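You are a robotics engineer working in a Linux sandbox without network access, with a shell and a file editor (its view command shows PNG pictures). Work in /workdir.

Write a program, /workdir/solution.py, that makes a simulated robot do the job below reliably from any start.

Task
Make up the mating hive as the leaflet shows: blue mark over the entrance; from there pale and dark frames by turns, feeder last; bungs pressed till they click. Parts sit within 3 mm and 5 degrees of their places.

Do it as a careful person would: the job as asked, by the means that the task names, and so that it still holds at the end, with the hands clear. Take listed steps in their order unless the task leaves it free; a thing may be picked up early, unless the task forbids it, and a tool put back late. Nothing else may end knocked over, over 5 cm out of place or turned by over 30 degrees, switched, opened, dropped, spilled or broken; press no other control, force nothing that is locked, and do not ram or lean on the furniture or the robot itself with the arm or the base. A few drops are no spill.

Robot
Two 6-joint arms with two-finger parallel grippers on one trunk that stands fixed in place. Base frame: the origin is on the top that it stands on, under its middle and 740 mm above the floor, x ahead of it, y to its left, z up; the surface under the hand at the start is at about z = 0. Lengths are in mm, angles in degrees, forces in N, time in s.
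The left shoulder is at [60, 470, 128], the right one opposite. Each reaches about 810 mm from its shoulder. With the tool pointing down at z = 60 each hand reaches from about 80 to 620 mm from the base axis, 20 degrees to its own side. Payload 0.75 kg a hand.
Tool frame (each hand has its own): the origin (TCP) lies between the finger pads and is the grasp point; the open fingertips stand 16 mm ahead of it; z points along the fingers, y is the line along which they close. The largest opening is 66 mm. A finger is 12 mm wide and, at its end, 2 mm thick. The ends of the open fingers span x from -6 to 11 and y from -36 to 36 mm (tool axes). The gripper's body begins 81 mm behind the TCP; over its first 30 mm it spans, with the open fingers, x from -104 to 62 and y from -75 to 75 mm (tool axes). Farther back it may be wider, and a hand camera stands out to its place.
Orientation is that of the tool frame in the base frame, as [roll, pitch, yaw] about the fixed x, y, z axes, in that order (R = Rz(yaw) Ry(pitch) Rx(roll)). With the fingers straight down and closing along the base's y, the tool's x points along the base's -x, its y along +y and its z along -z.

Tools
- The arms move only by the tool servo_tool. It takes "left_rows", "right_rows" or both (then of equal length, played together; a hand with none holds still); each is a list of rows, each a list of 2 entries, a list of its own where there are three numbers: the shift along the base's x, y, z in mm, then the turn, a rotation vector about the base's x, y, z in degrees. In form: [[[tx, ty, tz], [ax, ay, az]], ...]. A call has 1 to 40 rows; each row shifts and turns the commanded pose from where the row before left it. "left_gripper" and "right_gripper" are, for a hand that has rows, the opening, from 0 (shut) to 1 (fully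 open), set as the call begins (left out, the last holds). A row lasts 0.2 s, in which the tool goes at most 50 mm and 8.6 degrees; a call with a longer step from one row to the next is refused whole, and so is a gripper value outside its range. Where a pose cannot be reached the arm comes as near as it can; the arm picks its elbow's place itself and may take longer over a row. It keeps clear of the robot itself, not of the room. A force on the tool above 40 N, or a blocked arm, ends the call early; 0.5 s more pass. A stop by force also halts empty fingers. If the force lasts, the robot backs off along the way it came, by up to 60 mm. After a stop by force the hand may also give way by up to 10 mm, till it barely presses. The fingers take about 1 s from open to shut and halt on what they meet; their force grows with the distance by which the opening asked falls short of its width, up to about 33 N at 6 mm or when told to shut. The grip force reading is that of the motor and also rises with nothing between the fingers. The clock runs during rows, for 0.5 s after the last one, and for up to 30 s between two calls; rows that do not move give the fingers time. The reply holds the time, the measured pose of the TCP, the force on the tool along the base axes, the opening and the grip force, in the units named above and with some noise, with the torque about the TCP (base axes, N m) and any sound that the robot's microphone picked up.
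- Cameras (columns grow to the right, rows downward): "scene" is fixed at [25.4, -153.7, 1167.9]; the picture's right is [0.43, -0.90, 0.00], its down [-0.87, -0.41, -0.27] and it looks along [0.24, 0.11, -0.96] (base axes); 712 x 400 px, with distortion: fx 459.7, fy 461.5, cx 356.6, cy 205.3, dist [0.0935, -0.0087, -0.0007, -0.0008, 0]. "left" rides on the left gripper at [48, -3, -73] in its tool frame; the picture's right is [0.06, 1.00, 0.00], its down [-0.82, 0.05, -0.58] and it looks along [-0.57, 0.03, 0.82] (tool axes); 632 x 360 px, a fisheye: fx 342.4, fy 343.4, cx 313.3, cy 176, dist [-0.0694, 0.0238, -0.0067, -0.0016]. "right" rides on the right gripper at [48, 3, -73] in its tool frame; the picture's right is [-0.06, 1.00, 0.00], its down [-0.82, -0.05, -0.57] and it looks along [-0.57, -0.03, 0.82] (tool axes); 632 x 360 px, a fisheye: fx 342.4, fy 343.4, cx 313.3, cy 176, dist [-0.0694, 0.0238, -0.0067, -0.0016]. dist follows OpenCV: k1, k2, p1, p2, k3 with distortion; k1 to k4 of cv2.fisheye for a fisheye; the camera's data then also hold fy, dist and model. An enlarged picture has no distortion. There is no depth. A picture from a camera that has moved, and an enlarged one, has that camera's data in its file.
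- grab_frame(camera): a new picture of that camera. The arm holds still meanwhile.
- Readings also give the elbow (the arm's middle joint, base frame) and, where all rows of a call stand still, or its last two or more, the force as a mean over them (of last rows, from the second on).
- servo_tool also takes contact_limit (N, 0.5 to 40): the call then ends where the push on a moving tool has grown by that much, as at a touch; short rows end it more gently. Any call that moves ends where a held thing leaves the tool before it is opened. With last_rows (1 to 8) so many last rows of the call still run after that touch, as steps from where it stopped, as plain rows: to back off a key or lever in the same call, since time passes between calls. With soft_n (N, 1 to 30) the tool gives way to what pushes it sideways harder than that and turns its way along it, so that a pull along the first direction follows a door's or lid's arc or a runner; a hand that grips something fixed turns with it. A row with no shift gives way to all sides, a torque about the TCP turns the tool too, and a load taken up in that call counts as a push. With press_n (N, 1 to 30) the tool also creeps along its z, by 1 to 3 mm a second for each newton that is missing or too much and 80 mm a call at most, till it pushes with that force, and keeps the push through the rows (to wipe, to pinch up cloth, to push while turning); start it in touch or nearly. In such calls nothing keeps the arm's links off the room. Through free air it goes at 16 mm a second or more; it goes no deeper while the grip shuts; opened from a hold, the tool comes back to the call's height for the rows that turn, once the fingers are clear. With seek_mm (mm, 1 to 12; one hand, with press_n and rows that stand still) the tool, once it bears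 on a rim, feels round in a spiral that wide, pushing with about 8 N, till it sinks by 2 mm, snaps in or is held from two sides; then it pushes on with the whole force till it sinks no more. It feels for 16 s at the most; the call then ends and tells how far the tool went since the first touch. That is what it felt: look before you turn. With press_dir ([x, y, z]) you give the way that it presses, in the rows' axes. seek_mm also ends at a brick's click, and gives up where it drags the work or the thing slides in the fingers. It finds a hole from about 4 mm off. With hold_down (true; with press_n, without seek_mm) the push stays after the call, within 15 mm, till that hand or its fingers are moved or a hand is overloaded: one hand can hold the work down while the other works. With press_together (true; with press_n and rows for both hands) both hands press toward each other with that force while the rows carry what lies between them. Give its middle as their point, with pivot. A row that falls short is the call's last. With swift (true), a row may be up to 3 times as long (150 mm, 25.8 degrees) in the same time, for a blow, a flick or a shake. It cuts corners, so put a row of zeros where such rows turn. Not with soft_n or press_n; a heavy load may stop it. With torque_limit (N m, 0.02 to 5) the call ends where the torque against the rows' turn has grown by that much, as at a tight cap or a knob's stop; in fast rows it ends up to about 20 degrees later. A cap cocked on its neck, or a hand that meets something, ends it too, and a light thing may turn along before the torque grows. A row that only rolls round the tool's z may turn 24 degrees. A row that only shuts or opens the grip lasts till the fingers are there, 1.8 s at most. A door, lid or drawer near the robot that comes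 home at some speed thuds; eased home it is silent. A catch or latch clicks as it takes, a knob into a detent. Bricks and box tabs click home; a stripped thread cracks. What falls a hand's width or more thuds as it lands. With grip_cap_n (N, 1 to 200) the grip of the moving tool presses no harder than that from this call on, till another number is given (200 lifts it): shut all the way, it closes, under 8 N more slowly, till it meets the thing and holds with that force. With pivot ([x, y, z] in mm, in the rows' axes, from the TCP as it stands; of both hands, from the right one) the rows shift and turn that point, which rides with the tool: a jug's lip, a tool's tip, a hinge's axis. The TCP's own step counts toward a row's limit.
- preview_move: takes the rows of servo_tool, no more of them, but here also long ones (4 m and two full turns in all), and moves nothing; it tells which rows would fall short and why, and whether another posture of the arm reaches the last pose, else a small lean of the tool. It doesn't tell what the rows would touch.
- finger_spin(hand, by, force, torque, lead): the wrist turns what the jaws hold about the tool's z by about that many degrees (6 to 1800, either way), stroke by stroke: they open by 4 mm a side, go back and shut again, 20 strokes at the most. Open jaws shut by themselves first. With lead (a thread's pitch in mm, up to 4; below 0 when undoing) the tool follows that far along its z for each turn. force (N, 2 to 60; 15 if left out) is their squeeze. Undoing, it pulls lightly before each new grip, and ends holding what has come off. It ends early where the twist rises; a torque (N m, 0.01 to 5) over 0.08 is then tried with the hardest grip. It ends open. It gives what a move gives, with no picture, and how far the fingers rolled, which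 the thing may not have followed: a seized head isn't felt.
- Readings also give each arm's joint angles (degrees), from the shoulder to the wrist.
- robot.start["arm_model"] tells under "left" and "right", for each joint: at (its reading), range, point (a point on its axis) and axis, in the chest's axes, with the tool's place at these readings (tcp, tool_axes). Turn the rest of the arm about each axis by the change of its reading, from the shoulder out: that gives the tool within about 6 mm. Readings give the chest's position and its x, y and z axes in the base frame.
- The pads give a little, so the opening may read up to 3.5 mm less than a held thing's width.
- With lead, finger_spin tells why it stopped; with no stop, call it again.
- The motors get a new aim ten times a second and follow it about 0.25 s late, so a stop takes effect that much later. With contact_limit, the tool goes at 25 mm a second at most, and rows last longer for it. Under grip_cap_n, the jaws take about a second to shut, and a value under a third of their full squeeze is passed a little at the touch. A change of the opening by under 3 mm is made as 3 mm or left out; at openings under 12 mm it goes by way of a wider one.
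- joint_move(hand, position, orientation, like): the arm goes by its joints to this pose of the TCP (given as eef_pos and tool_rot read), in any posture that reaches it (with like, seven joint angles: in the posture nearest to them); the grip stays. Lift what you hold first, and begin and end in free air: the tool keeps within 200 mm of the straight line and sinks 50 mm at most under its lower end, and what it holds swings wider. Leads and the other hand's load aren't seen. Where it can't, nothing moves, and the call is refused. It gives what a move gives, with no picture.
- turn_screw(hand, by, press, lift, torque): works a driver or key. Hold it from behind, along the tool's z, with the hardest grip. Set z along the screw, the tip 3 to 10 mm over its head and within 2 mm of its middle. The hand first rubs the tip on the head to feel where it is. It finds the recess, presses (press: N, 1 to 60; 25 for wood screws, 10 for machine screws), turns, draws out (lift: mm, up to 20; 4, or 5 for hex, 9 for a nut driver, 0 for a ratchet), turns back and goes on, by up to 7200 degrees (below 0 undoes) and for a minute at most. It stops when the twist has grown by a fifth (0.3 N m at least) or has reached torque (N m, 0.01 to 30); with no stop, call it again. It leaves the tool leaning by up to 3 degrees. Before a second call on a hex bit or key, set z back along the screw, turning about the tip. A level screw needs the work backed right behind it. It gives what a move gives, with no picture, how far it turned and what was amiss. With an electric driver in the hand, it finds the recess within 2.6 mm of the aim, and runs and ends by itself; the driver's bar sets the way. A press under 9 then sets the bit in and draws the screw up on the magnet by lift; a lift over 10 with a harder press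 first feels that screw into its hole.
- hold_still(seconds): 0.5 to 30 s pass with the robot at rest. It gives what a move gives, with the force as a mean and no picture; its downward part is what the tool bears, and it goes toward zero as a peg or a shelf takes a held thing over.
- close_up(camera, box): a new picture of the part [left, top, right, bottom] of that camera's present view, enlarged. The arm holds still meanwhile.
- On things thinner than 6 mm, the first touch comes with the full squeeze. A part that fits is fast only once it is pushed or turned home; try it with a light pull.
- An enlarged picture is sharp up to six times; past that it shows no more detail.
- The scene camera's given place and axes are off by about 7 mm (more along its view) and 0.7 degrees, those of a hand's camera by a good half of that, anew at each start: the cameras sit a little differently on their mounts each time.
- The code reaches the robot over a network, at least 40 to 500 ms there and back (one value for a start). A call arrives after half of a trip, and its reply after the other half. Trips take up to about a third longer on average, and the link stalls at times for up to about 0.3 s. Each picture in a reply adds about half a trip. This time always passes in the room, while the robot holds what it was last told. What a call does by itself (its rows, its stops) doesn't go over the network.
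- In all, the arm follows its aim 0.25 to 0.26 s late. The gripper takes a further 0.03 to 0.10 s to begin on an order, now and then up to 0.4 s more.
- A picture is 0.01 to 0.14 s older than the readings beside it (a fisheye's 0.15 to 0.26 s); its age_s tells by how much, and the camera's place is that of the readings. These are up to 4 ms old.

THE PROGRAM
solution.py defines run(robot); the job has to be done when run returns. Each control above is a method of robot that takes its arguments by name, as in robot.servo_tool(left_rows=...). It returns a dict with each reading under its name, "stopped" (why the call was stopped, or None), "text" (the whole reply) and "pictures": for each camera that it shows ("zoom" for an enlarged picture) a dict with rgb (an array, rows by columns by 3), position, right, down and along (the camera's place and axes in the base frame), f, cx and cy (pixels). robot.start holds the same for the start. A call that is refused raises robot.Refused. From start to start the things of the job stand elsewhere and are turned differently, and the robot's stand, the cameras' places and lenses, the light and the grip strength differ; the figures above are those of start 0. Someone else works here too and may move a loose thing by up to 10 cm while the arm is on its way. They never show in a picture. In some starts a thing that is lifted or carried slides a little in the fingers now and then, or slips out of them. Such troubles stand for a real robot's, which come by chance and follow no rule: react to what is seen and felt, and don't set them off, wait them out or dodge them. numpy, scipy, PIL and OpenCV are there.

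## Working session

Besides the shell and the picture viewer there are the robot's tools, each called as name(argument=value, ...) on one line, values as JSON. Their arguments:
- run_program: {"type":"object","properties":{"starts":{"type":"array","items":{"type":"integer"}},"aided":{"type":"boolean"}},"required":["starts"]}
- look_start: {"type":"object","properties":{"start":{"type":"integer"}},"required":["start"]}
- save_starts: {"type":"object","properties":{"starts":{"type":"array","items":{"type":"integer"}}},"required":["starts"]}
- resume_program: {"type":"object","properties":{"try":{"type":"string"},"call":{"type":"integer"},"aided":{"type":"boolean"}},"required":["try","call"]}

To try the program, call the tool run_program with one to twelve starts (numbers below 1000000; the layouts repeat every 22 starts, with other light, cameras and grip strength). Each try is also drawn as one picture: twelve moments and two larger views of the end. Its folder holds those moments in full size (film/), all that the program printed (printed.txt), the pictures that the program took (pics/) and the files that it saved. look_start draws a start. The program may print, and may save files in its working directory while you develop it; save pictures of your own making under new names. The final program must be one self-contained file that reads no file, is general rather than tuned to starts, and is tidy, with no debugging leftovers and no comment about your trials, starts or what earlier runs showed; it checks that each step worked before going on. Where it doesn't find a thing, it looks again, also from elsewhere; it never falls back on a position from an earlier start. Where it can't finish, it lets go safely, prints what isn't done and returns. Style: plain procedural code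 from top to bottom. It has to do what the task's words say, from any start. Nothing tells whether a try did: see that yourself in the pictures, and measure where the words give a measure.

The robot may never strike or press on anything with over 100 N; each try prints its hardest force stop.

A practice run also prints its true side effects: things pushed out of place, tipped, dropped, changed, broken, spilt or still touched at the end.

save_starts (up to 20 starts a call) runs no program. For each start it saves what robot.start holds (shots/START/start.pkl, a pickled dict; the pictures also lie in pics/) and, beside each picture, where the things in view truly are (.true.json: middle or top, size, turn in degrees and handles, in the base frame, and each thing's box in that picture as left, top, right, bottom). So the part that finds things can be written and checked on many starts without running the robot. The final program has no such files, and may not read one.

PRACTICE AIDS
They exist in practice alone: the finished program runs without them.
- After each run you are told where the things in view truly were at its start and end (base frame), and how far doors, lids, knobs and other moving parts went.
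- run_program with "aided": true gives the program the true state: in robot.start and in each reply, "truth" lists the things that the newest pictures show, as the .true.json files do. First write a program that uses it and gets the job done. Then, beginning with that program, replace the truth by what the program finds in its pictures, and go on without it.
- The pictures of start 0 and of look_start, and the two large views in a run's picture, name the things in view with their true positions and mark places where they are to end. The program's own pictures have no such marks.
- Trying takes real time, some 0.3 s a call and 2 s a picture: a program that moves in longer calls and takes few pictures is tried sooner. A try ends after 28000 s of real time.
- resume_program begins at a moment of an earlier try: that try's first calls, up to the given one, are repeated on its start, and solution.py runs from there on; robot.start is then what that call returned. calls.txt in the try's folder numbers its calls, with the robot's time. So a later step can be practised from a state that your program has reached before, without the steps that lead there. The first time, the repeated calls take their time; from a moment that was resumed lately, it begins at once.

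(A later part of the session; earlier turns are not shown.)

View /workdir/v/a.png

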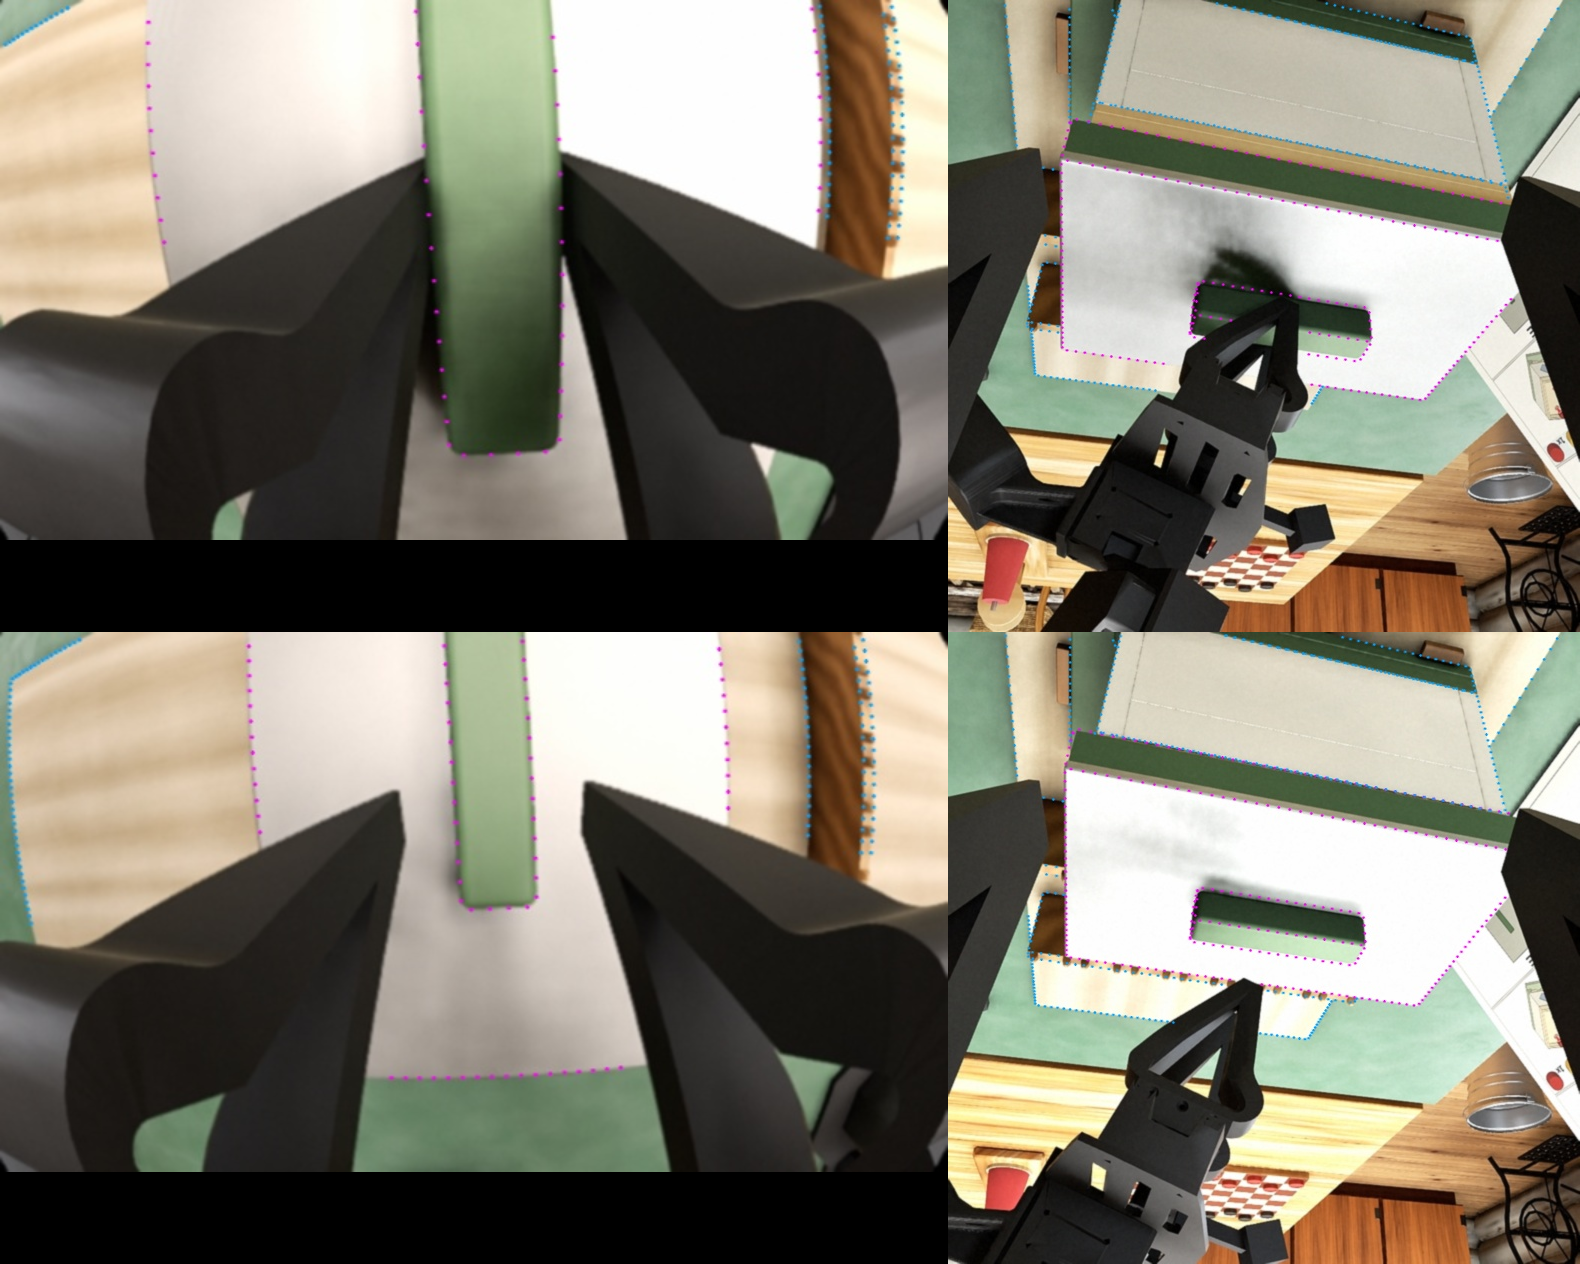

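```bash
cd /workdir && grep -n "" runs/025_start12/log.txt | tail -32 | cut -c1-260; cat rep.py; cat t33.py
```

```text
207:[1292 c2531] DONE yellow bung 3 [-0.1 -0.2 -0.1] [ 0.6  0.6 -0. ]
208:[1292 c2531] CHECKPOINT red bung call 2531
209:[1297 c2563] PLAN155 red bung left  w 32 tip [ 3.  2. 13.] roll -0 lean 45>45@-60 camtop goal [448.  -57.4 136.6]
210:[1305 c2567]   look156 l:34/0.82 d0.0/0.0
211:[1305 c2567]   locate157 l red bung 130 True plain 0.81 56/0.70 mid[ 71.6 305.5   9.4] up[-0. -0.  1.] yaw0 d[-3.1 -1.8 -0.8] 
212:[1309 c2571]    width 30.0 of 32
213:[1340 c2579]   look158 l:279/0.78 d0.7/0.2 r:393/0.70 d0.4/0.1 | red bung 99/0.59 at[449.3 -59.6 153.4] d[0.6 0.1 1.5][ 0.5  0.3 -0.1]
214:[1361 c2587]    unsettled [ 0.9  0.1 -1.8] 0.4
215:[1371 c2591]    lower 0.9,0.1,11.2 0.4,0.6,7.8 0.6,0.5,5.6 0.7,-0.6,4.1 0.7,-0.6,3.7 [-0.6 -0.3  0.1] F [4.8, -4.0, 10.9] w 30.0
216:[1378 c2594]     push [0 0 8][-0.3  0.2 -0.3] [ 4 -4 16][-0.3  0.3 -0.8] [ 2 -2 15][-0.3  0.2 -1.3]
217:[1385 c2599]   look159 l:371/0.78 d0.9/0.1 r:435/0.74 d0.4/0.1 | red bung 116/0.74 at[448.  -57.3 138.7] d[-0.5  0.6 -0.3][-0.8 -0.4 -0. ]
218:[1386 c2599] PLAN160 red bung right  w 32 tip [ 1. -1. 12.] roll -2 lean 19>20@59 camunder goal [448.  -57.4 136.6]
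219:[1393 c2602]   look161 r:239/0.76 d0.3/0.1
220:[1394 c2602]   locate162 r red bung 130 True plain 0.83 57/0.82 mid[448.4 -57.7 149.3] up[-0.01 -0.05  1.  ] yaw-0 d[ 0.6 -0.6 -0.1] 
221:[1396 c2604]   look163 r:295/0.78 d0.1/0.0 l:549/0.70 d0.6/0.1 | red bung 116/0.70 at[447.5 -57.7 138.7] d[-0.9  0.5  0.1][ 1.1  1.  -0.1]
222:[1407 c2611]    SOUND snap
223:[1410 c2612]     push [ 0 -2  6][-0.4 -0.5 -0.4] [ 4  2 18][-0.3 -0.5 -0.5] [ 3  3 18][-0.5 -0.9 -2.6] [-2 -1 15][-0.2 -0.9 -2.9]
224:[1416 c2616]   look164 r:238/0.80 d0.1/0.0 l:548/0.72 d0.2/0.0 | red bung 105/0.76 at[447.4 -57.7 136.6] d[-0.1  0.  -2.1][ 2.1  0.1 -0. ]
225:[1416 c2616] DONE red bung 2 [-0.6 -0.2 -0. ] [ 0.2  1.7 -0.1]
226:[1416 c2616] CHECKPOINT roof call 2616
227:[1416 c2616] PLAN165 roof right  w 19 tip [-3. -0. 29.] roll -1 lean 20>20@-1 camtop goal [385.9 -56.7 143.8]
228:[1421 c2620]   look166 r:64/0.85 d0.3/0.0
229:[1421 c2620]   locate167 r roof 130 True plain 0.38 121/0.78 mid[ 389.7 -440.1   32.7] up[ 0. -0.  1.] yaw83 d[-9.7 13.7  8.9] 
230:[1421 c2620] PLAN168 roof right  w 19 tip [-3. -0. 29.] roll -0 lean 20>20@-1 camtop goal [385.9 -56.7 143.8]
231:[1423 c2622]   look169 r:64/0.88 d1.2/0.1
232:[1424 c2622]   locate170 r roof 130 True plain 1.04 97/0.77 mid[ 389.5 -437.8   34. ] up[ 0. -0.  1.] yaw83 d[-0.2  2.3  1.2] 
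233:[1428 c2626]    width 19.6 of 19
234:[1445 c2633]   look171 r:128/0.72 d0.5/0.1 l:559/0.73 d0.6/0.0 | roof 279/0.69 at[388.4 -56.6 161.4] d[ 1.8  0.8 -0.2][-0.4 -0.5  0.1]
235:[1463 c2643]    lower 0.1,0.4,25.8 -1,-0.1,21.4 -0.3,-1.5,15.5 -0.7,-1.3,8.6 0.2,0.1,6.1 0.6,0.2,1.2 0.7,0.3,1.3 [-0.2 -0.1  0.2] F [-1.8, 0.3, 7.4] w 19.6
236:[1472 c2648]   look172 r:185/0.79 d0.2/0.0 l:626/0.72 d0.1/0.0 | roof 334/0.67 at[386.6 -58.1 145.3] d[-0.1 -1.6  0.2][-0.5  0.3  0.2]
237:[1472 c2648]   look173 r:186/0.77 d0.0/0.0 l:657/0.71 d0.1/0.0 | roof 334/0.65 at[386.6 -58.4 144.7] d[ 0.7 -1.7  0.9][-0.6  0.1  0.5]
238:[1472 c2648] DONE roof 2 [ 0.7 -1.7  0.9] [-0.6  0.1  0.5]
# offline replay of saved states (practice only)
import pickle,dev,json,glob,builtins
import hive
from hive import *
exec(open('/workdir/devhook.py').read(),vars(hive)); from hive import snap,unsnap,overlay
def picture(d,call):
    import os
    calls=[int(l.split()[0]) for l in open(d+'/calls.txt') if 'grab_frame' in l or 'close_up' in l]
    files=sorted((f for f in glob.glob(d+'/pics/*.png') if not os.path.basename(f).startswith('000_')),key=lambda f:int(os.path.basename(f).split('_')[0]))
    return files[calls.index(call)-len(calls)] if len(files)<len(calls) else files[calls.index(call)]
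def load(run,n):
    d=glob.glob(f'/workdir/runs/{run}*')[0]; st=pickle.load(open(f'{d}/st{n:03d}.pkl','rb'))
    class R:
        def preview_move(s,**k): return {'text':''}
    job=unsnap(R(),st); views=[]
    for v in st['views']:
        f=picture(d,v['call']) if v['arm'] else f"{d}/mosaic{v['call']}.png"
        rgb=cv2.GaussianBlur(cv2.imread(f)[...,::-1].astype(np.float32),(0,0),.7)
        v=dict(v,rgb=rgb,gx=cv2.Scharr(rgb,cv2.CV_32F,1,0,scale=1/32),gy=cv2.Scharr(rgb,cv2.CV_32F,0,1,scale=1/32),arm=v['arm'] and job.arms[v['arm']])
        views.append(screen_arms(job,v,hand_at(v['arm'],v['joints'])@v['arm'].mount if v['arm'] else job.scene_camera))
    return job,views,({**job.parts,**job.things}.get(st.get('thing'))),st
def wire(im,view,camera,form,at,col):
    for solid in form['corners'].reshape(-1,8,3):
        for a,b,_,_ in EDGES:
            p=carry(inverse(camera)@at,np.linspace(solid[a],solid[b],8))
            if p[:,2].min()>10: cv2.polylines(im,[np.round(to_pixels(view,p)*8).astype(np.int32)],False,col,1,cv2.LINE_AA,3)
def bgr(view,gamma=1): return (255*(np.clip(view['rgb'],0,255)/255)**gamma).astype(np.uint8)[...,::-1].copy()
# loose fits of just-placed parts vs their seats
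from rep import *
import sys,time,re
np.set_printoptions(suppress=True)
E=[]
for run in sys.argv[1:]:
    L=open(glob.glob(f'runs/{run}*')[0]+'/log.txt').read().split('\n')
    for i,l in enumerate(L):
        if ' lower ' in l and i+1<len(L) and 'look' in L[i+1]:
            n=int(re.search(r'look(\d+)',L[i+1])[1]); job,views,thing,st=load(run,n)
            if any(a.held for a in job.arms.values()) or thing.form['drums'] or thing.name=='roof': continue
            seat=turned_like(thing.kind,place_of(job,thing),thing.at); M=pose(thing.kind.middle)
            if gap(seat,thing.at)[0]>10: continue
            t=time.time(); s=examine(job,views,thing,2.5,2.5); e=twist_to(thing.at@M,seat@M); t=time.time()-t; thing.at=seat
            s2=examine(job,views,thing,(.6,.6,.3),(.2,.2,.5)); e2=twist_to(thing.at@M,seat@M); E.append([*gap(nudged(np.eye(4),e),np.eye(4)),s-s2])
            print(n,thing.name,f'{s:.2f}',e[:3].round(1),(e[3:]/DEG).round(1),f'| {s2:.2f}',e2[:3].round(1),(e2[3:]/DEG).round(1),round(t,1))
print(np.mean(E,0).round(2),np.max(E,0).round(2))
```

```bash
cd /workdir && for r in runs/02[2345]*; do echo $r; grep -E " lower |DONE" $r/log.txt | awk '/lower/{l=$0} /DONE/{n=split(l,a," "); s=""; for(i=1;i<=n;i++) if (a[i] ~ /^-?[0-9.]+,-?[0-9.]+,-?[0-9.]+$/) {p=s; s=a[i]}; print p, "->", s, "|", $0}' | cut -c1-150; done
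```

```text
runs/022_start9
runs/023_start1
 ->  | [ 139 c67] DONE entrance block 1 [-0.1  0.  -0.1] [-0.  -0.1 -0.1]
 ->  | [ 205 c112] DONE body 3 [-0.   0.6 -0.3] [0.1 0.  0. ]
 ->  | [ 267 c151] DONE feeder 1 [ 1.7 -0.4 -0.1] [ 0.  -0.2  0. ]
 ->  | [ 331 c184] DONE dark frame 1 1 [-0.3 -0.2 -0.1] [ 0.   0.1 -0.1]
 ->  | [ 398 c223] DONE dark frame 2 1 [-0.   0.1 -0. ] [-0.   0.1 -0.2]
 ->  | [ 454 c262] DONE dark frame 3 2 [ 0.6  0.3 -0. ] [ 0.1 -0.2  0.4]
 ->  | [ 507 c294] DONE pale frame 1 1 [-0.2 -0.4 -0.1] [ 0.   0.  -0.5]
 ->  | [ 562 c326] DONE pale frame 2 1 [-0.1  0.4 -0.2] [-0.   0.1  0.3]
 ->  | [ 620 c365] DONE pale frame 3 1 [-0.5 -0.2 -0.2] [-0.  -0.1 -0. ]
 ->  | [ 679 c394] DONE inner cover 1 [0.  0.3 0.2] [-0.  -0.2 -0. ]
 ->  | [ 818 c514] DONE yellow bung 2 [-0.1 -0.1  1.7] [-3.6  1.4  0.5]
 ->  | [ 946 c636] DONE red bung 2 [-0.5  0.1  1.6] [-3.7 -2.4 -0.7]
 ->  | [1002 c666] DONE roof 1 [-0.3 -2.1  0.8] [-0.4  0.   0.1]
runs/024_start9
1.2,0.5,1.9 -> 1.2,0.6,0.4 | [ 196 c101] DONE entrance block 2 [0.2 0.5 0. ] [ 0.  0. -0.]
-0.1,-0,3.2 -> -0.4,-0.3,0.1 | [ 245 c131] DONE body 1 [-0.2 -0.4 -0. ] [-0.   0.1 -0. ]
-0.3,0,0.2 -> 0.6,0,-0 | [ 325 c180] DONE feeder 1 [ 1.   0.1 -0.1] [ 0.1 -0.1  0.1]
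0.7,0.7,0.1 -> 0.7,0.7,-0.4 | [ 399 c218] DONE dark frame 1 1 [ 0.1  0.4 -0.1] [-0.   0.1 -0.2]
0.1,1,0.4 -> -0.1,0.6,-0.8 | [ 458 c251] DONE dark frame 2 1 [-0.1 -0.  -0.1] [0.  0.1 0. ]
0.4,0,-0.4 -> 0.6,0,-0.4 | [ 548 c299] DONE dark frame 3 1 [ 0.7  0.3 -0. ] [ 0.1 -0.1  0. ]
-1.2,-0.6,1.6 -> -1.5,-0.6,1.3 | [1042 c496] DONE pale frame 1 5 [-1.9 -0.6 -0.3] [ 0.1 -0.1  0. ]
0.5,-0.2,-0.2 -> 0.6,-0.3,-0.3 | [1103 c529] DONE pale frame 2 1 [ 0.2  0.2 -0.3] [ 0.  -0.  -0.1]
0,-1,2.2 -> -0.2,-1.5,0.1 | [1162 c563] DONE pale frame 3 1 [-0.4 -0.3 -0.1] [ 0.  -0.2  0.1]
-0.1,-0.2,2.9 -> -0.7,0.4,0.7 | [1278 c629] DONE inner cover 4 [-0.1 -0.2  0.4] [ 0.1 -0.2  0.1]
0.8,-0.7,5.3 -> 0.5,-0.1,4.9 | [1393 c695] DONE yellow bung 2 [-0.4 -0.1 -0.7] [ 0.5  0.9 -0.1]
0.3,-0.5,4.2 -> 0.6,-0.6,3.7 | [1533 c749] DONE red bung 2 [0.  0.6 0.1] [ 1.9 -1.2 -0.4]
0.5,0.5,1 -> 0.5,0.5,0.9 | [1597 c788] DONE roof 1 [ 0.6 -0.1  0.5] [-0.4 -0.1  0.3]
runs/025_start12
0.7,0.8,0.7 -> 0.7,0.8,0.6 | [ 673 c2141] DONE entrance block 5 [ 0.2  0.2 -0. ] [ 0.  -0.  -0.1]
0.2,-0.2,1.5 -> 0.1,-0.2,1.5 | [ 717 c2167] DONE body 1 [ 0.1  0.2 -0.2] [-0.1 -0.1 -0.2]
1.2,-0.6,0.8 -> 2.1,-0.5,0.1 | [ 776 c2200] DONE feeder 1 [ 2.3 -0.2 -0.1] [ 0.  -0.3  0.7]
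-1,-0.7,1.5 -> -1.2,-1.8,-2.3 | [ 841 c2230] DONE dark frame 1 1 [-0.7  0.8 -0.2] [ 0.1  0.1 -0.1]
0.8,0.2,4 -> -0.6,-0.9,2.1 | [ 900 c2261] DONE dark frame 2 1 [-0.2 -1.  -0.1] [ 0.1 -0.  -0.3]
-0.2,0.3,2.1 -> -0.7,-0.2,-0.1 | [ 962 c2300] DONE dark frame 3 1 [-0.3 -0.2  0. ] [ 0.  -0.  -0.3]
0.5,0.2,0.7 -> 0.9,0.3,-0.5 | [1016 c2332] DONE pale frame 1 1 [ 0.3 -0.3 -0.1] [-0.   0.1  0.1]
0.5,0.1,0.3 -> 0.5,0.3,-0.1 | [1079 c2368] DONE pale frame 2 1 [-0.2  0.2 -0.3] [-0.   0.1 -0.2]
-0.5,0.2,1.2 -> -0.8,-0.1,-0.1 | [1133 c2406] DONE pale frame 3 1 [-0.5 -0.6 -0.2] [ 0.  -0.1 -0.2]
-0.3,0.1,0.8 -> -0.1,0.1,0.9 | [1175 c2437] DONE inner cover 1 [-0.8 -0.3  0.3] [ 0.  -0.1 -0.2]
0.5,-1.1,3.9 -> 0.5,-1.1,4 | [1292 c2531] DONE yellow bung 3 [-0.1 -0.2 -0.1] [ 0.6  0.6 -0. ]
0.7,-0.6,4.1 -> 0.7,-0.6,3.7 | [1416 c2616] DONE red bung 2 [-0.6 -0.2 -0. ] [ 0.2  1.7 -0.1]
0.6,0.2,1.2 -> 0.7,0.3,1.3 | [1472 c2648] DONE roof 2 [ 0.7 -1.7  0.9] [-0.6  0.1  0.5]
```

```bash
cd /workdir && cut -c1-200 runs/023_start1/log.txt | sed -n 30,110p
```

```text
[ 139 c67] CHECKPOINT body call 67
[ 139 c67] PLAN25 body left  w 5 tip [ 3. 63. 81.] lean 15>15@-1 camtop goal [385.2 -59.7  36.3]
[ 145 c71]   look26 l:206/0.78 d2.2/0.1
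[ 146 c71]   locate27 l body 130 True plain 0.57 365/0.56 mid[402.2 115.3  59.5] up[-0.  0.  1.] yaw-1 d[-0.6  0.3  0.7] mark
[ 152 c76]    width 4.7 of 5
[ 162 c82]   look28 l:258/0.59 d0.6/0.0 r:746/0.62 d0.9/0.1 | body 714/0.61 at[384.5 -56.1  49. ] d[-0.2  2.3 -1.3][ 1.1 -0.   0.2]
[ 167 c85] MISHAP the left hand is held up @ ['advance', 'put', 'line_up', 'settle']
[ 172 c89] PLAN29 body left held w 4.7 tip [ 4. 61. 67.] lean 15>15@-6 camtop goal [385.2 -59.7  36.3]
[ 177 c93]   look30 l:272/0.61 d0.3/0.0 r:717/0.61 d0.2/0.0 | body 684/0.61 at[384.6 -58.8  45.9] d[ 0.3  0.3 -0.4][ 0.  -0.1  0. ]
[ 180 c95] MISHAP the left hand is held up @ ['advance', 'put', 'line_up', 'settle']
[ 185 c99] PLAN31 body left held w 4.7 tip [ 4. 62. 71.] lean 15>15@-6 camtop goal [385.2 -59.7  36.3]
[ 190 c103]   look32 l:286/0.60 d0.2/0.0 r:714/0.62 d0.1/0.0 | body 682/0.61 at[384.9 -59.3  50. ] d[ 0.2  0.3 -0.2][ 0.1 -0.   0. ]
[ 197 c107]    lower [-0.2  1.3 -0.6] [-0.  -0.3 -0. ] F [4.1, -7.8, 16.0] w 4.7
[ 204 c112]   look33 l:504/0.63 d0.4/0.1 r:791/0.62 d0.1/0.1 | body 904/0.64 at[385.  -59.   35.5] d[-0.5 -0.6 -0.1][0.1 0.4 0. ]
[ 205 c112]   look34 l:504/0.63 d0.2/0.0 r:791/0.62 d0.3/0.0 | body 904/0.64 at[385.2 -59.2  36. ] d[-0.   0.6 -0.3][0.1 0.  0. ]
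[ 205 c112] DONE body 3 [-0.   0.6 -0.3] [0.1 0.  0. ]
[ 205 c112] CHECKPOINT feeder call 112
[ 205 c112] PLAN35 feeder right  w 31.6 tip [ 3.  0. 75.] lean 35>35@-1 camtop goal [463.1 -60.6  48.1]
[ 213 c115]   look36 r:193/0.63 d0.5/0.1
[ 214 c115]   locate37 r feeder 130 True plain 0.58 136/0.72 mid[ 367.5 -234.7   55.9] up[ 0. -0.  1.] yaw-1 d[ 0.3  0.4 -0.1] 
[ 222 c123]    width 30.9 of 31.6
[ 232 c127]   look38 r:384/0.63 d0.5/0.1 | feeder 73/0.64 at[463.  -61.4 141.2] d[-1.3 -0.3  0.8][-0.6  0.5 -0.2]
[ 238 c131]   look39 r:226/0.75 d1.0/0.2 | feeder 72/0.69 at[462.5 -59.   78.9] d[-0.3  0.3 -0.9][-0.2 -0.4  0. ]
[ 247 c136]    lower [ 1.3  0.  24.1] [-0.6 -0.9  0.7] F [0.5, 2.7, 11.7] w 31.2
[ 249 c137]    width 31.2 of 30.9
[ 250 c138]   look40 r:222/0.75 d0.3/0.1 | feeder 72/0.73 at[460.9 -64.6  81.5] d[-1.7 -3.4  0.6][-2.3  0.9 -0.4]
[ 262 c147]    lower [ 1.2 -0.6 -0.8] [-0.1 -0.2  0.2] F [3.2, 3.3, 9.3] w 31.2
[ 267 c151]   look41 r:531/0.65 d0.6/0.1 | feeder 128/0.76 at[465.5 -60.7  46.8] d[ 0.8  0.6 -0.6][ 0.4 -0.1 -0.1]
[ 267 c151]   look42 r:535/0.64 d0.1/0.0 | feeder 132/0.72 at[464.8 -61.   48. ] d[ 1.7 -0.4 -0.1][ 0.  -0.2  0. ]
[ 267 c151] DONE feeder 1 [ 1.7 -0.4 -0.1] [ 0.  -0.2  0. ]
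[ 267 c151] CHECKPOINT dark frame 1 call 151
[ 267 c151] PLAN43 dark frame 1 right  w 31.6 tip [-1. -0. 74.] lean 10>10@-1 camtop goal [333.2 -58.2  47.9]
[ 276 c155]   look44 r:465/0.62 d0.8/0.1
[ 278 c155]   locate45 r dark frame 1 130 True plain 0.63 156/0.58 mid[ 241.  -232.2   56.5] up[ 0. -0.  1.] yaw-1 d[-0.2  0.7  0.5] 
[ 283 c160]    width 30.9 of 31.6
[ 303 c166]   look46 r:457/0.63 d0.5/0.1 l:790/0.65 d2.2/0.2 | dark frame 1 324/0.63 at[333.8 -58.4 141.8] d[ 0.1  0.4 -0.4][-0.3  0.1 -0.1]
[ 311 c171]   look47 r:379/0.60 d0.2/0.0 l:720/0.64 d0.1/0.0 | dark frame 1 284/0.60 at[332.3 -57.   80.6] d[-0.2  0.1 -0.1][-0.2  0.2  0. ]
[ 324 c179]    lower [-0.3  0.1 -0.4] [ 0.1 -0.1  0.2] F [-1.2, -0.8, 9.4] w 30.9
[ 331 c184]   look48 r:466/0.58 d0.4/0.0 l:747/0.64 d0.2/0.0 | dark frame 1 256/0.61 at[331.9 -58.7  47.8] d[-1.2 -0.8  0.3][-0.2  1.  -0.2]
[ 331 c184]   look49 r:491/0.58 d0.0/0.0 l:747/0.64 d0.1/0.0 | dark frame 1 280/0.60 at[332.8 -58.4  47.9] d[-0.3 -0.2 -0.1][ 0.   0.1 -0.1]
[ 331 c184] DONE dark frame 1 1 [-0.3 -0.2 -0.1] [ 0.   0.1 -0.1]
[ 331 c184] CHECKPOINT dark frame 2 call 184
[ 331 c184] PLAN50 dark frame 2 right  w 31.6 tip [-2.  0. 74.] lean 20>20@-1 camtop goal [385.1 -59.2  48. ]
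[ 338 c188]   look51 r:256/0.60 d0.4/0.0
[ 339 c188]   locate52 r dark frame 2 130 True plain 0.74 102/0.61 mid[ 324.8 -233.9   57.5] up[ 0. -0.  1.] yaw-1 d[-0.4  0.5  1.5] 
[ 364 c201]   look53 r:474/0.65 d0.2/0.0 l:823/0.64 d0.2/0.1 | dark frame 2 293/0.66 at[385.5 -59.9 133.9] d[ 0.  -0.3 -5.5][-0.5 -0.  -0.2]
[ 372 c206]   look54 r:388/0.61 d0.1/0.0 l:761/0.64 d0.1/0.0 | dark frame 2 258/0.65 at[384.1 -56.5  86.4] d[-0.6  0.3 -0.2][ 0.3  0.4 -0.1]
[ 391 c218]    lower [ 0.5  0.6 -0.3] [ 0.2 -0.   0.2] F [-1.9, -3.0, 6.2] w 30.9
[ 397 c223]   look55 r:493/0.58 d0.3/0.0 l:765/0.63 d0.3/0.0 | dark frame 2 256/0.65 at[385.  -57.5  47.6] d[-0.8  0.6 -0.1][ 0.8  0.2 -0.4]
[ 398 c223]   look56 r:490/0.58 d0.0/0.0 l:764/0.63 d0.0/0.0 | dark frame 2 256/0.62 at[385.1 -59.   48. ] d[-0.   0.1 -0. ][-0.   0.1 -0.2]
[ 398 c223] DONE dark frame 2 1 [-0.   0.1 -0. ] [-0.   0.1 -0.2]
[ 398 c223] CHECKPOINT dark frame 3 call 223
[ 398 c223] PLAN57 dark frame 3 right  w 31.6 tip [ 3. -0. 75.] lean 30>30@-1 camtop goal [437.1 -60.1  48.1]
[ 401 c226]   look58 r:302/0.67 d0.3/0.1
[ 403 c226]   locate59 r dark frame 3 130 True plain 0.73 148/0.62 mid[ 450.6 -236.3   57.4] up[ 0. -0.  1.] yaw-1 d[-0.5  0.3  1.4] 
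[ 420 c238]   look60 r:349/0.64 d0.2/0.1 l:793/0.62 d0.2/0.0 | dark frame 3 234/0.57 at[436.  -60.6 132.7] d[-0.3 -0.3 -8.4][-0.6  0.1 -0.2]
[ 420 c238] MISHAP the dark frame 3 has slid in the fingers @ ['advance', 'put', 'line_up']
[ 423 c240] PLAN61 dark frame 3 right held w 30.7 tip [-4.  0. -0.] lean 30>30@0 camtop goal [437.1 -60.1  48.1]
[ 428 c244]   look62 r:373/0.71 d0.1/0.0 l:599/0.66 d0.1/0.1 | dark frame 3 249/0.61 at[436.2 -58.4 139.2] d[ 0.3 -0.2 -0. ][ 0.1 -0.3 -0. ]
[ 435 c248]   look63 r:276/0.71 d0.2/0.0 l:534/0.66 d0.1/0.0 | dark frame 3 189/0.63 at[438.  -56.4  80.1] d[ 0.7  1.  -0.8][ 0.5 -0.1  0.2]
[ 448 c257]    lower [ 0.7 -0.2 -0.2] [-0.1  0.2  0.3] F [-1.1, -1.8, 5.6] w 30.7
[ 454 c262]   look64 r:468/0.61 d0.2/0.0 l:583/0.67 d0.3/0.0 | dark frame 3 272/0.67 at[437.9 -59.1  47.8] d[0.4 1.3 0. ][ 1.1 -0.5  0.4]
[ 454 c262]   look65 r:470/0.60 d0.0/0.0 l:584/0.66 d0.0/0.0 | dark frame 3 275/0.64 at[437.7 -59.8  48. ] d[ 0.6  0.3 -0. ][ 0.1 -0.2  0.4]
[ 454 c262] DONE dark frame 3 2 [ 0.6  0.3 -0. ] [ 0.1 -0.2  0.4]
[ 454 c262] CHECKPOINT pale frame 1 call 262
[ 455 c262] PLAN66 pale frame 1 right  w 31.6 tip [ 0.  0. 74.] lean 0>0@30 camunder goal [307.2 -57.7  47.9]
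[ 461 c265]   look67 r:438/0.58 d0.3/0.1
[ 463 c265]   locate68 r pale frame 1 130 True plain 0.53 152/0.64 mid[ 282.6 -233.4   55.8] up[0. 0. 1.] yaw-1 d[-0.6  0.2 -0.2] 
[ 480 c277]   look69 r:410/0.69 d0.5/0.1 l:746/0.66 d0.3/0.1 | pale frame 1 326/0.64 at[305.3 -57.7 145.6] d[0.4 0.7 1. ][ 0.   0.3 -0. ]
[ 486 c280]   look70 r:363/0.60 d0.2/0.1 l:622/0.65 d0.1/0.0 | pale frame 1 208/0.52 at[306.7 -56.2  75.8] d[-0.6  0.  -0.2][0.1 0.3 0.2]
[ 500 c289]    lower [-0.4 -0.3 -0.3] [-0.2 -0.  -0.2] F [2.0, 2.2, 9.8] w 30.9
[ 507 c294]   look71 r:428/0.67 d0.3/0.0 l:711/0.67 d0.2/0.0 | pale frame 1 193/0.70 at[307.  -58.5  47.5] d[ 0.2 -0.1 -0.1][ 0.1  0.1 -0.4]
[ 507 c294]   look72 r:428/0.67 d0.0/0.0 l:713/0.67 d0.0/0.0 | pale frame 1 194/0.70 at[307.  -58.2  47.8] d[-0.2 -0.4 -0.1][ 0.   0.  -0.5]
[ 507 c294] DONE pale frame 1 1 [-0.2 -0.4 -0.1] [ 0.   0.  -0.5]
[ 507 c294] CHECKPOINT pale frame 2 call 294
[ 507 c294] PLAN73 pale frame 2 right  w 31.6 tip [-1. -0. 74.] lean 10>10@-1 camtop goal [359.1 -58.7  48. ]
[ 512 c298]   look74 r:185/0.63 d1.1/0.1
[ 514 c298]   locate75 r pale frame 2 130 True plain 0.91 156/0.78 mid[ 409.  -235.4   55.8] up[0. 0. 1.] yaw-1 d[-0.2  0.5 -0.2] 
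[ 537 c308]   look76 r:432/0.61 d0.2/0.0 l:769/0.67 d0.2/0.0 | pale frame 2 305/0.61 at[360.6 -52.9 146.7] d[-0.8  0.7  1. ][ 0.1  0.3 -0.2]
[ 545 c313]   look77 r:367/0.58 d0.2/0.0 l:693/0.63 d0.0/0.0 | pale frame 2 271/0.57 at[356.3 -61.3  78.3] d[0.1 0.2 0.1][-0.1  0.1  0. ]
[ 555 c321]    lower [ 0.4  0.4 -0.4] [-0.  -0.1  0.4] F [-3.2, -5.7, 2.0] w 30.9
```

```bash
cd /workdir && tail -32 runs/025_start12/calls.txt | cut -c1-200; cat t41.py; timeout 60 python3 t41.py 025 2630 2660; grep -B12 "DONE roof" runs/023_start1/log.txt runs/024_start9/log.txt | cut -c1-220
```

```text
2619 1322.3 s servo_tool
2620 1322.4 s grab_frame
2621 1324.4 s servo_tool
2622 1324.5 s grab_frame
2623 1326.2 s servo_tool
2624 1328.0 s servo_tool
2625 1330.0 s servo_tool
2626 1331.1 s servo_tool
2627 1333.1 s servo_tool
2628 1335.5 s servo_tool
2629 1341.5 s servo_tool
2630 1344.5 s servo_tool
2631 1345.8 s servo_tool
2632 1345.9 s grab_frame
2633 1346.0 s close_up
2634 1348.5 s servo_tool
2635 1349.8 s servo_tool
2636 1351.1 s servo_tool
2637 1352.3 s servo_tool
2638 1353.7 s servo_tool
2639 1355.0 s servo_tool
2640 1356.5 s servo_tool
2641 1357.9 s servo_tool
2642 1359.3 s servo_tool
2643 1360.3 s servo_tool
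2644 1361.3 s servo_tool
2645 1362.2 s servo_tool
2646 1364.6 s servo_tool
2647 1364.8 s grab_frame
2648 1365.0 s close_up
2649 1370.8 s servo_tool
2650 1378.4 s servo_tool
import pickle,sys,glob
from hive import *
np.set_printoptions(suppress=True,linewidth=200,precision=2)
def drives(run):
    f=open(glob.glob(f'runs/{run}*')[0]+'/drives.pkl','rb'); out=[]
    for _ in range(100000):
        try: out.append(pickle.load(f))
        except EOFError: return out
if __name__=='__main__':
    D=drives(sys.argv[1]); a,b=map(int,sys.argv[2:4])
    F=np.array([d['F'] for d in D if d['by'][0]=='settle' or 'settle' in d['by']]); print('settle forces',len(F),np.percentile(np.maximum(np.hypot(F[:,0],F[:,1]),F[:,2]),[50,90,99,100]))
    for d in D:
        if a<=d['c']<=b: print(d['c'],d['hand'][0],d['by'][0][:7].ljust(7),'want',d['path'][-1]-d['q0'],'got',d['q1']-d['q0'],'lead',d['o1']-d['q1'])
settle forces 90 [ 4.78 11.3  13.46 14.92]
2630 r advance want [-0.08 -0.9   2.41 -0.06 -1.94  0.5 ] got [-0.1  -0.27  3.06 -0.24 -2.32  0.41] lead [-0.33 -3.07  0.11 -0.02 -0.45  0.34]
2633 r line_up want [-0.13 -1.13  0.21  0.77 -0.04  0.24] got [-0.06 -1.24  0.73  0.43 -0.05  0.53] lead [-0.4  -2.84 -0.29  0.39 -0.44  0.04]
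2634 r line_up want [-0.07  0.11 -0.53  0.35  0.01 -0.29] got [-0.1   0.4  -0.71  0.41  0.39 -0.19] lead [-0.36 -0.73 -0.14  0.26 -0.81 -0.26]
2635 r line_up want [ 0.03 -0.29  0.18 -0.06 -0.38 -0.1 ] got [-0.2  -0.07 -0.12 -0.13 -0.54 -0.51] lead [-0.13 -3.08  0.12  0.01 -0.37  0.17]
2636 r line_up want [ 0.23 -0.22  0.3   0.06  0.16  0.41] got [ 0.26 -0.07  0.08  0.    0.29  0.28] lead [-0.1  -3.19  0.28  0.33 -0.55  0.23]
2637 r put     want [-0.04 -0.29  1.45  0.03 -1.17  0.44] got [ 0.07 -0.3   1.33 -0.01 -0.89  0.21] lead [-0.21 -3.15  0.35  0.38 -0.68  0.43]
2638 r put     want [-0.14 -0.04  1.2   0.02 -1.28  0.49] got [-0.34 -0.44  1.78  0.45 -1.49  0.18] lead [-0.17 -2.76 -0.34 -0.06 -0.19  0.51]
2639 r put     want [ 0.22  0.45  0.33 -0.47 -0.7   0.61] got [ 0.24  0.32  0.84 -0.51 -0.59  0.62] lead [-0.11 -0.54 -0.28  0.03 -0.52  0.19]
2640 r put     want [-0.01  0.21  0.35 -0.   -1.02  0.26] got [-0.01  0.18  0.21 -0.01 -0.58  0.09] lead [-0.11 -0.64  0.38  0.04 -0.84  0.37]
2641 r put     want [ 0.01 -0.03  1.24 -0.04 -1.42  0.47] got [ 0.05 -0.05  1.06 -0.23 -1.04  0.21] lead [-0.15 -0.61  0.42  0.18 -0.78  0.46]
2645 r put     want [ 1.94 -0.81 -8.83 -0.15  9.65 -0.76] got [ 1.74 -1.51 -7.68 -0.09  8.61 -0.66] lead [ 0.1   0.03 -1.33 -0.07  0.52 -0.01]
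2648 l run     want [-37.25 -18.37  19.08 -10.8    5.    35.97] got [-37.45 -19.02  18.64 -10.7    5.49  35.58] lead [ 0.19 -1.01 -0.15 -0.21  0.17  0.37]
2649 r run     want [-54.11 -40.38  31.06  14.49   9.22 119.41] got [-54.4  -41.54  30.12  14.98  10.26 119.21] lead [ 0.04 -1.6   0.53 -0.2  -0.73  0.34]
runs/023_start1/log.txt-[ 939 c633]    SOUND snap
runs/023_start1/log.txt-[ 941 c634]     push [ 2  4 10][ 0.2  0.2 -0.3] [ 0  0 11][ 0.  -0.1 -0.3] [-2 -2 13][-0.  -0.2 -0.4] [-2 -4 16][ 0.3 -1.2 -1.1] [ 0 -4 20][ 0.6 -1.6 -1.5] [-2 -5 21][ 1.3 -2.2 -2.2]
runs/023_start1/log.txt-[ 946 c636] DONE red bung 2 [-0.5  0.1  1.6] [-3.7 -2.4 -0.7]
runs/023_start1/log.txt-[ 946 c636] CHECKPOINT roof call 636
runs/023_start1/log.txt-[ 946 c636] PLAN112 roof right  w 19 tip [-3.  0. 29.] lean 20>20@-1 camtop goal [385.  -59.  143.7]
runs/023_start1/log.txt-[ 950 c640]   look113 r:70/0.76 d1.0/0.3
runs/023_start1/log.txt-[ 950 c640]   locate114 r roof 130 True plain 1.12 89/0.85 mid[ 393.  -415.5   33.9] up[ 0. -0.  1.] yaw-1 d[-0.6  0.3  0.1] 
runs/023_start1/log.txt-[ 957 c646]    width 19.5 of 19
runs/023_start1/log.txt-[ 978 c653]   look115 r:159/0.77 d0.2/0.0 l:482/0.73 d0.3/0.1 | roof 278/0.67 at[383.5 -58.8 166.4] d[-0.9 -0.4  0.3][0.1 0.2 0.3]
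runs/023_start1/log.txt-[ 994 c661]    lower [-0.2 -2.3  1.1] [-0.2 -0.2  0.1] F [2.7, 3.7, 10.2] w 19.5
runs/023_start1/log.txt-[1001 c666]   look116 r:244/0.79 d0.2/0.0 l:599/0.71 d0.1/0.0 | roof 335/0.69 at[384.6 -61.  144.8] d[-0.3  0.4 -0. ][-0.4  0.2  0. ]
runs/023_start1/log.txt-[1002 c666]   look117 r:242/0.78 d0.1/0.0 l:597/0.71 d0.1/0.0 | roof 335/0.68 at[384.7 -61.  144.5] d[-0.3 -2.1  0.8][-0.4  0.   0.1]
runs/023_start1/log.txt:[1002 c666] DONE roof 1 [-0.3 -2.1  0.8] [-0.4  0.   0.1]
--
runs/024_start9/log.txt-[1524 c745]     push [-1 -6  5][-0.1 -0.1 -0.5] [ 2  3 13][-0.2 -0.6 -0.7] [-3 -5 12][-1.7 -0.4 -1.8] [ 1  2 21][-1.5 -0.4 -2.1] [ 0 -1 22][-1.3 -0.6 -2. ] [ 3  3 26][-0.9 -1.1 -2.5] [ 4  3 29][-0
runs/024_start9/log.txt-[1533 c749]   look196 r:420/0.79 d0.2/0.0 l:592/0.76 d0.1/0.0 | red bung 91/0.81 at[455.2 -59.9 136.8] d[-0.2  0.2 -2.9][1.1 1.7 0.1]
runs/024_start9/log.txt-[1533 c749] DONE red bung 2 [0.  0.6 0.1] [ 1.9 -1.2 -0.4]
runs/024_start9/log.txt-[1533 c749] CHECKPOINT roof call 749
runs/024_start9/log.txt-[1533 c749] PLAN197 roof right  w 19 tip [-3.  0. 29.] roll 0 lean 20>20@1 camtop goal [393.2 -61.6 144. ]
runs/024_start9/log.txt-[1537 c752]   look198 r:94/0.79 d0.7/0.0
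runs/024_start9/log.txt-[1538 c752]   locate199 r roof 130 True plain 1.01 95/0.81 mid[ 487.  -400.3   33.7] up[0. 0. 1.] yaw175 d[ 0.3 -0.3  0.7] 
runs/024_start9/log.txt-[1551 c765]    width 19.5 of 19
runs/024_start9/log.txt-[1567 c771]   look200 r:163/0.73 d0.7/0.0 l:587/0.68 d0.1/0.0 | roof 295/0.61 at[394.  -61.  167.7] d[-0.2 -0.6  0.2][ 0.  -0.5  0.2]
runs/024_start9/log.txt-[1588 c783]    lower -0.3,0.1,24.2 -0.1,0.7,24.4 -0.3,0.3,18.5 1.5,-0.5,9.1 -0.1,-0.6,6.3 0.5,0.5,1 0.5,0.5,0.9 [ 0.1 -0.4  0.4] F [-0.5, 0.0, 8.3] w 19.5
runs/024_start9/log.txt-[1596 c788]   look201 r:229/0.75 d0.1/0.0 l:606/0.66 d0.1/0.0 | roof 342/0.64 at[393.9 -61.3 145. ] d[-0.  -0.3  0.2][-0.6  0.3 -0. ]
runs/024_start9/log.txt-[1597 c788]   look202 r:229/0.75 d0.1/0.0 l:606/0.66 d0.0/0.0 | roof 342/0.63 at[393.8 -61.7 144.4] d[ 0.6 -0.1  0.5][-0.4 -0.1  0.3]
runs/024_start9/log.txt:[1597 c788] DONE roof 1 [ 0.6 -0.1  0.5] [-0.4 -0.1  0.3]
```

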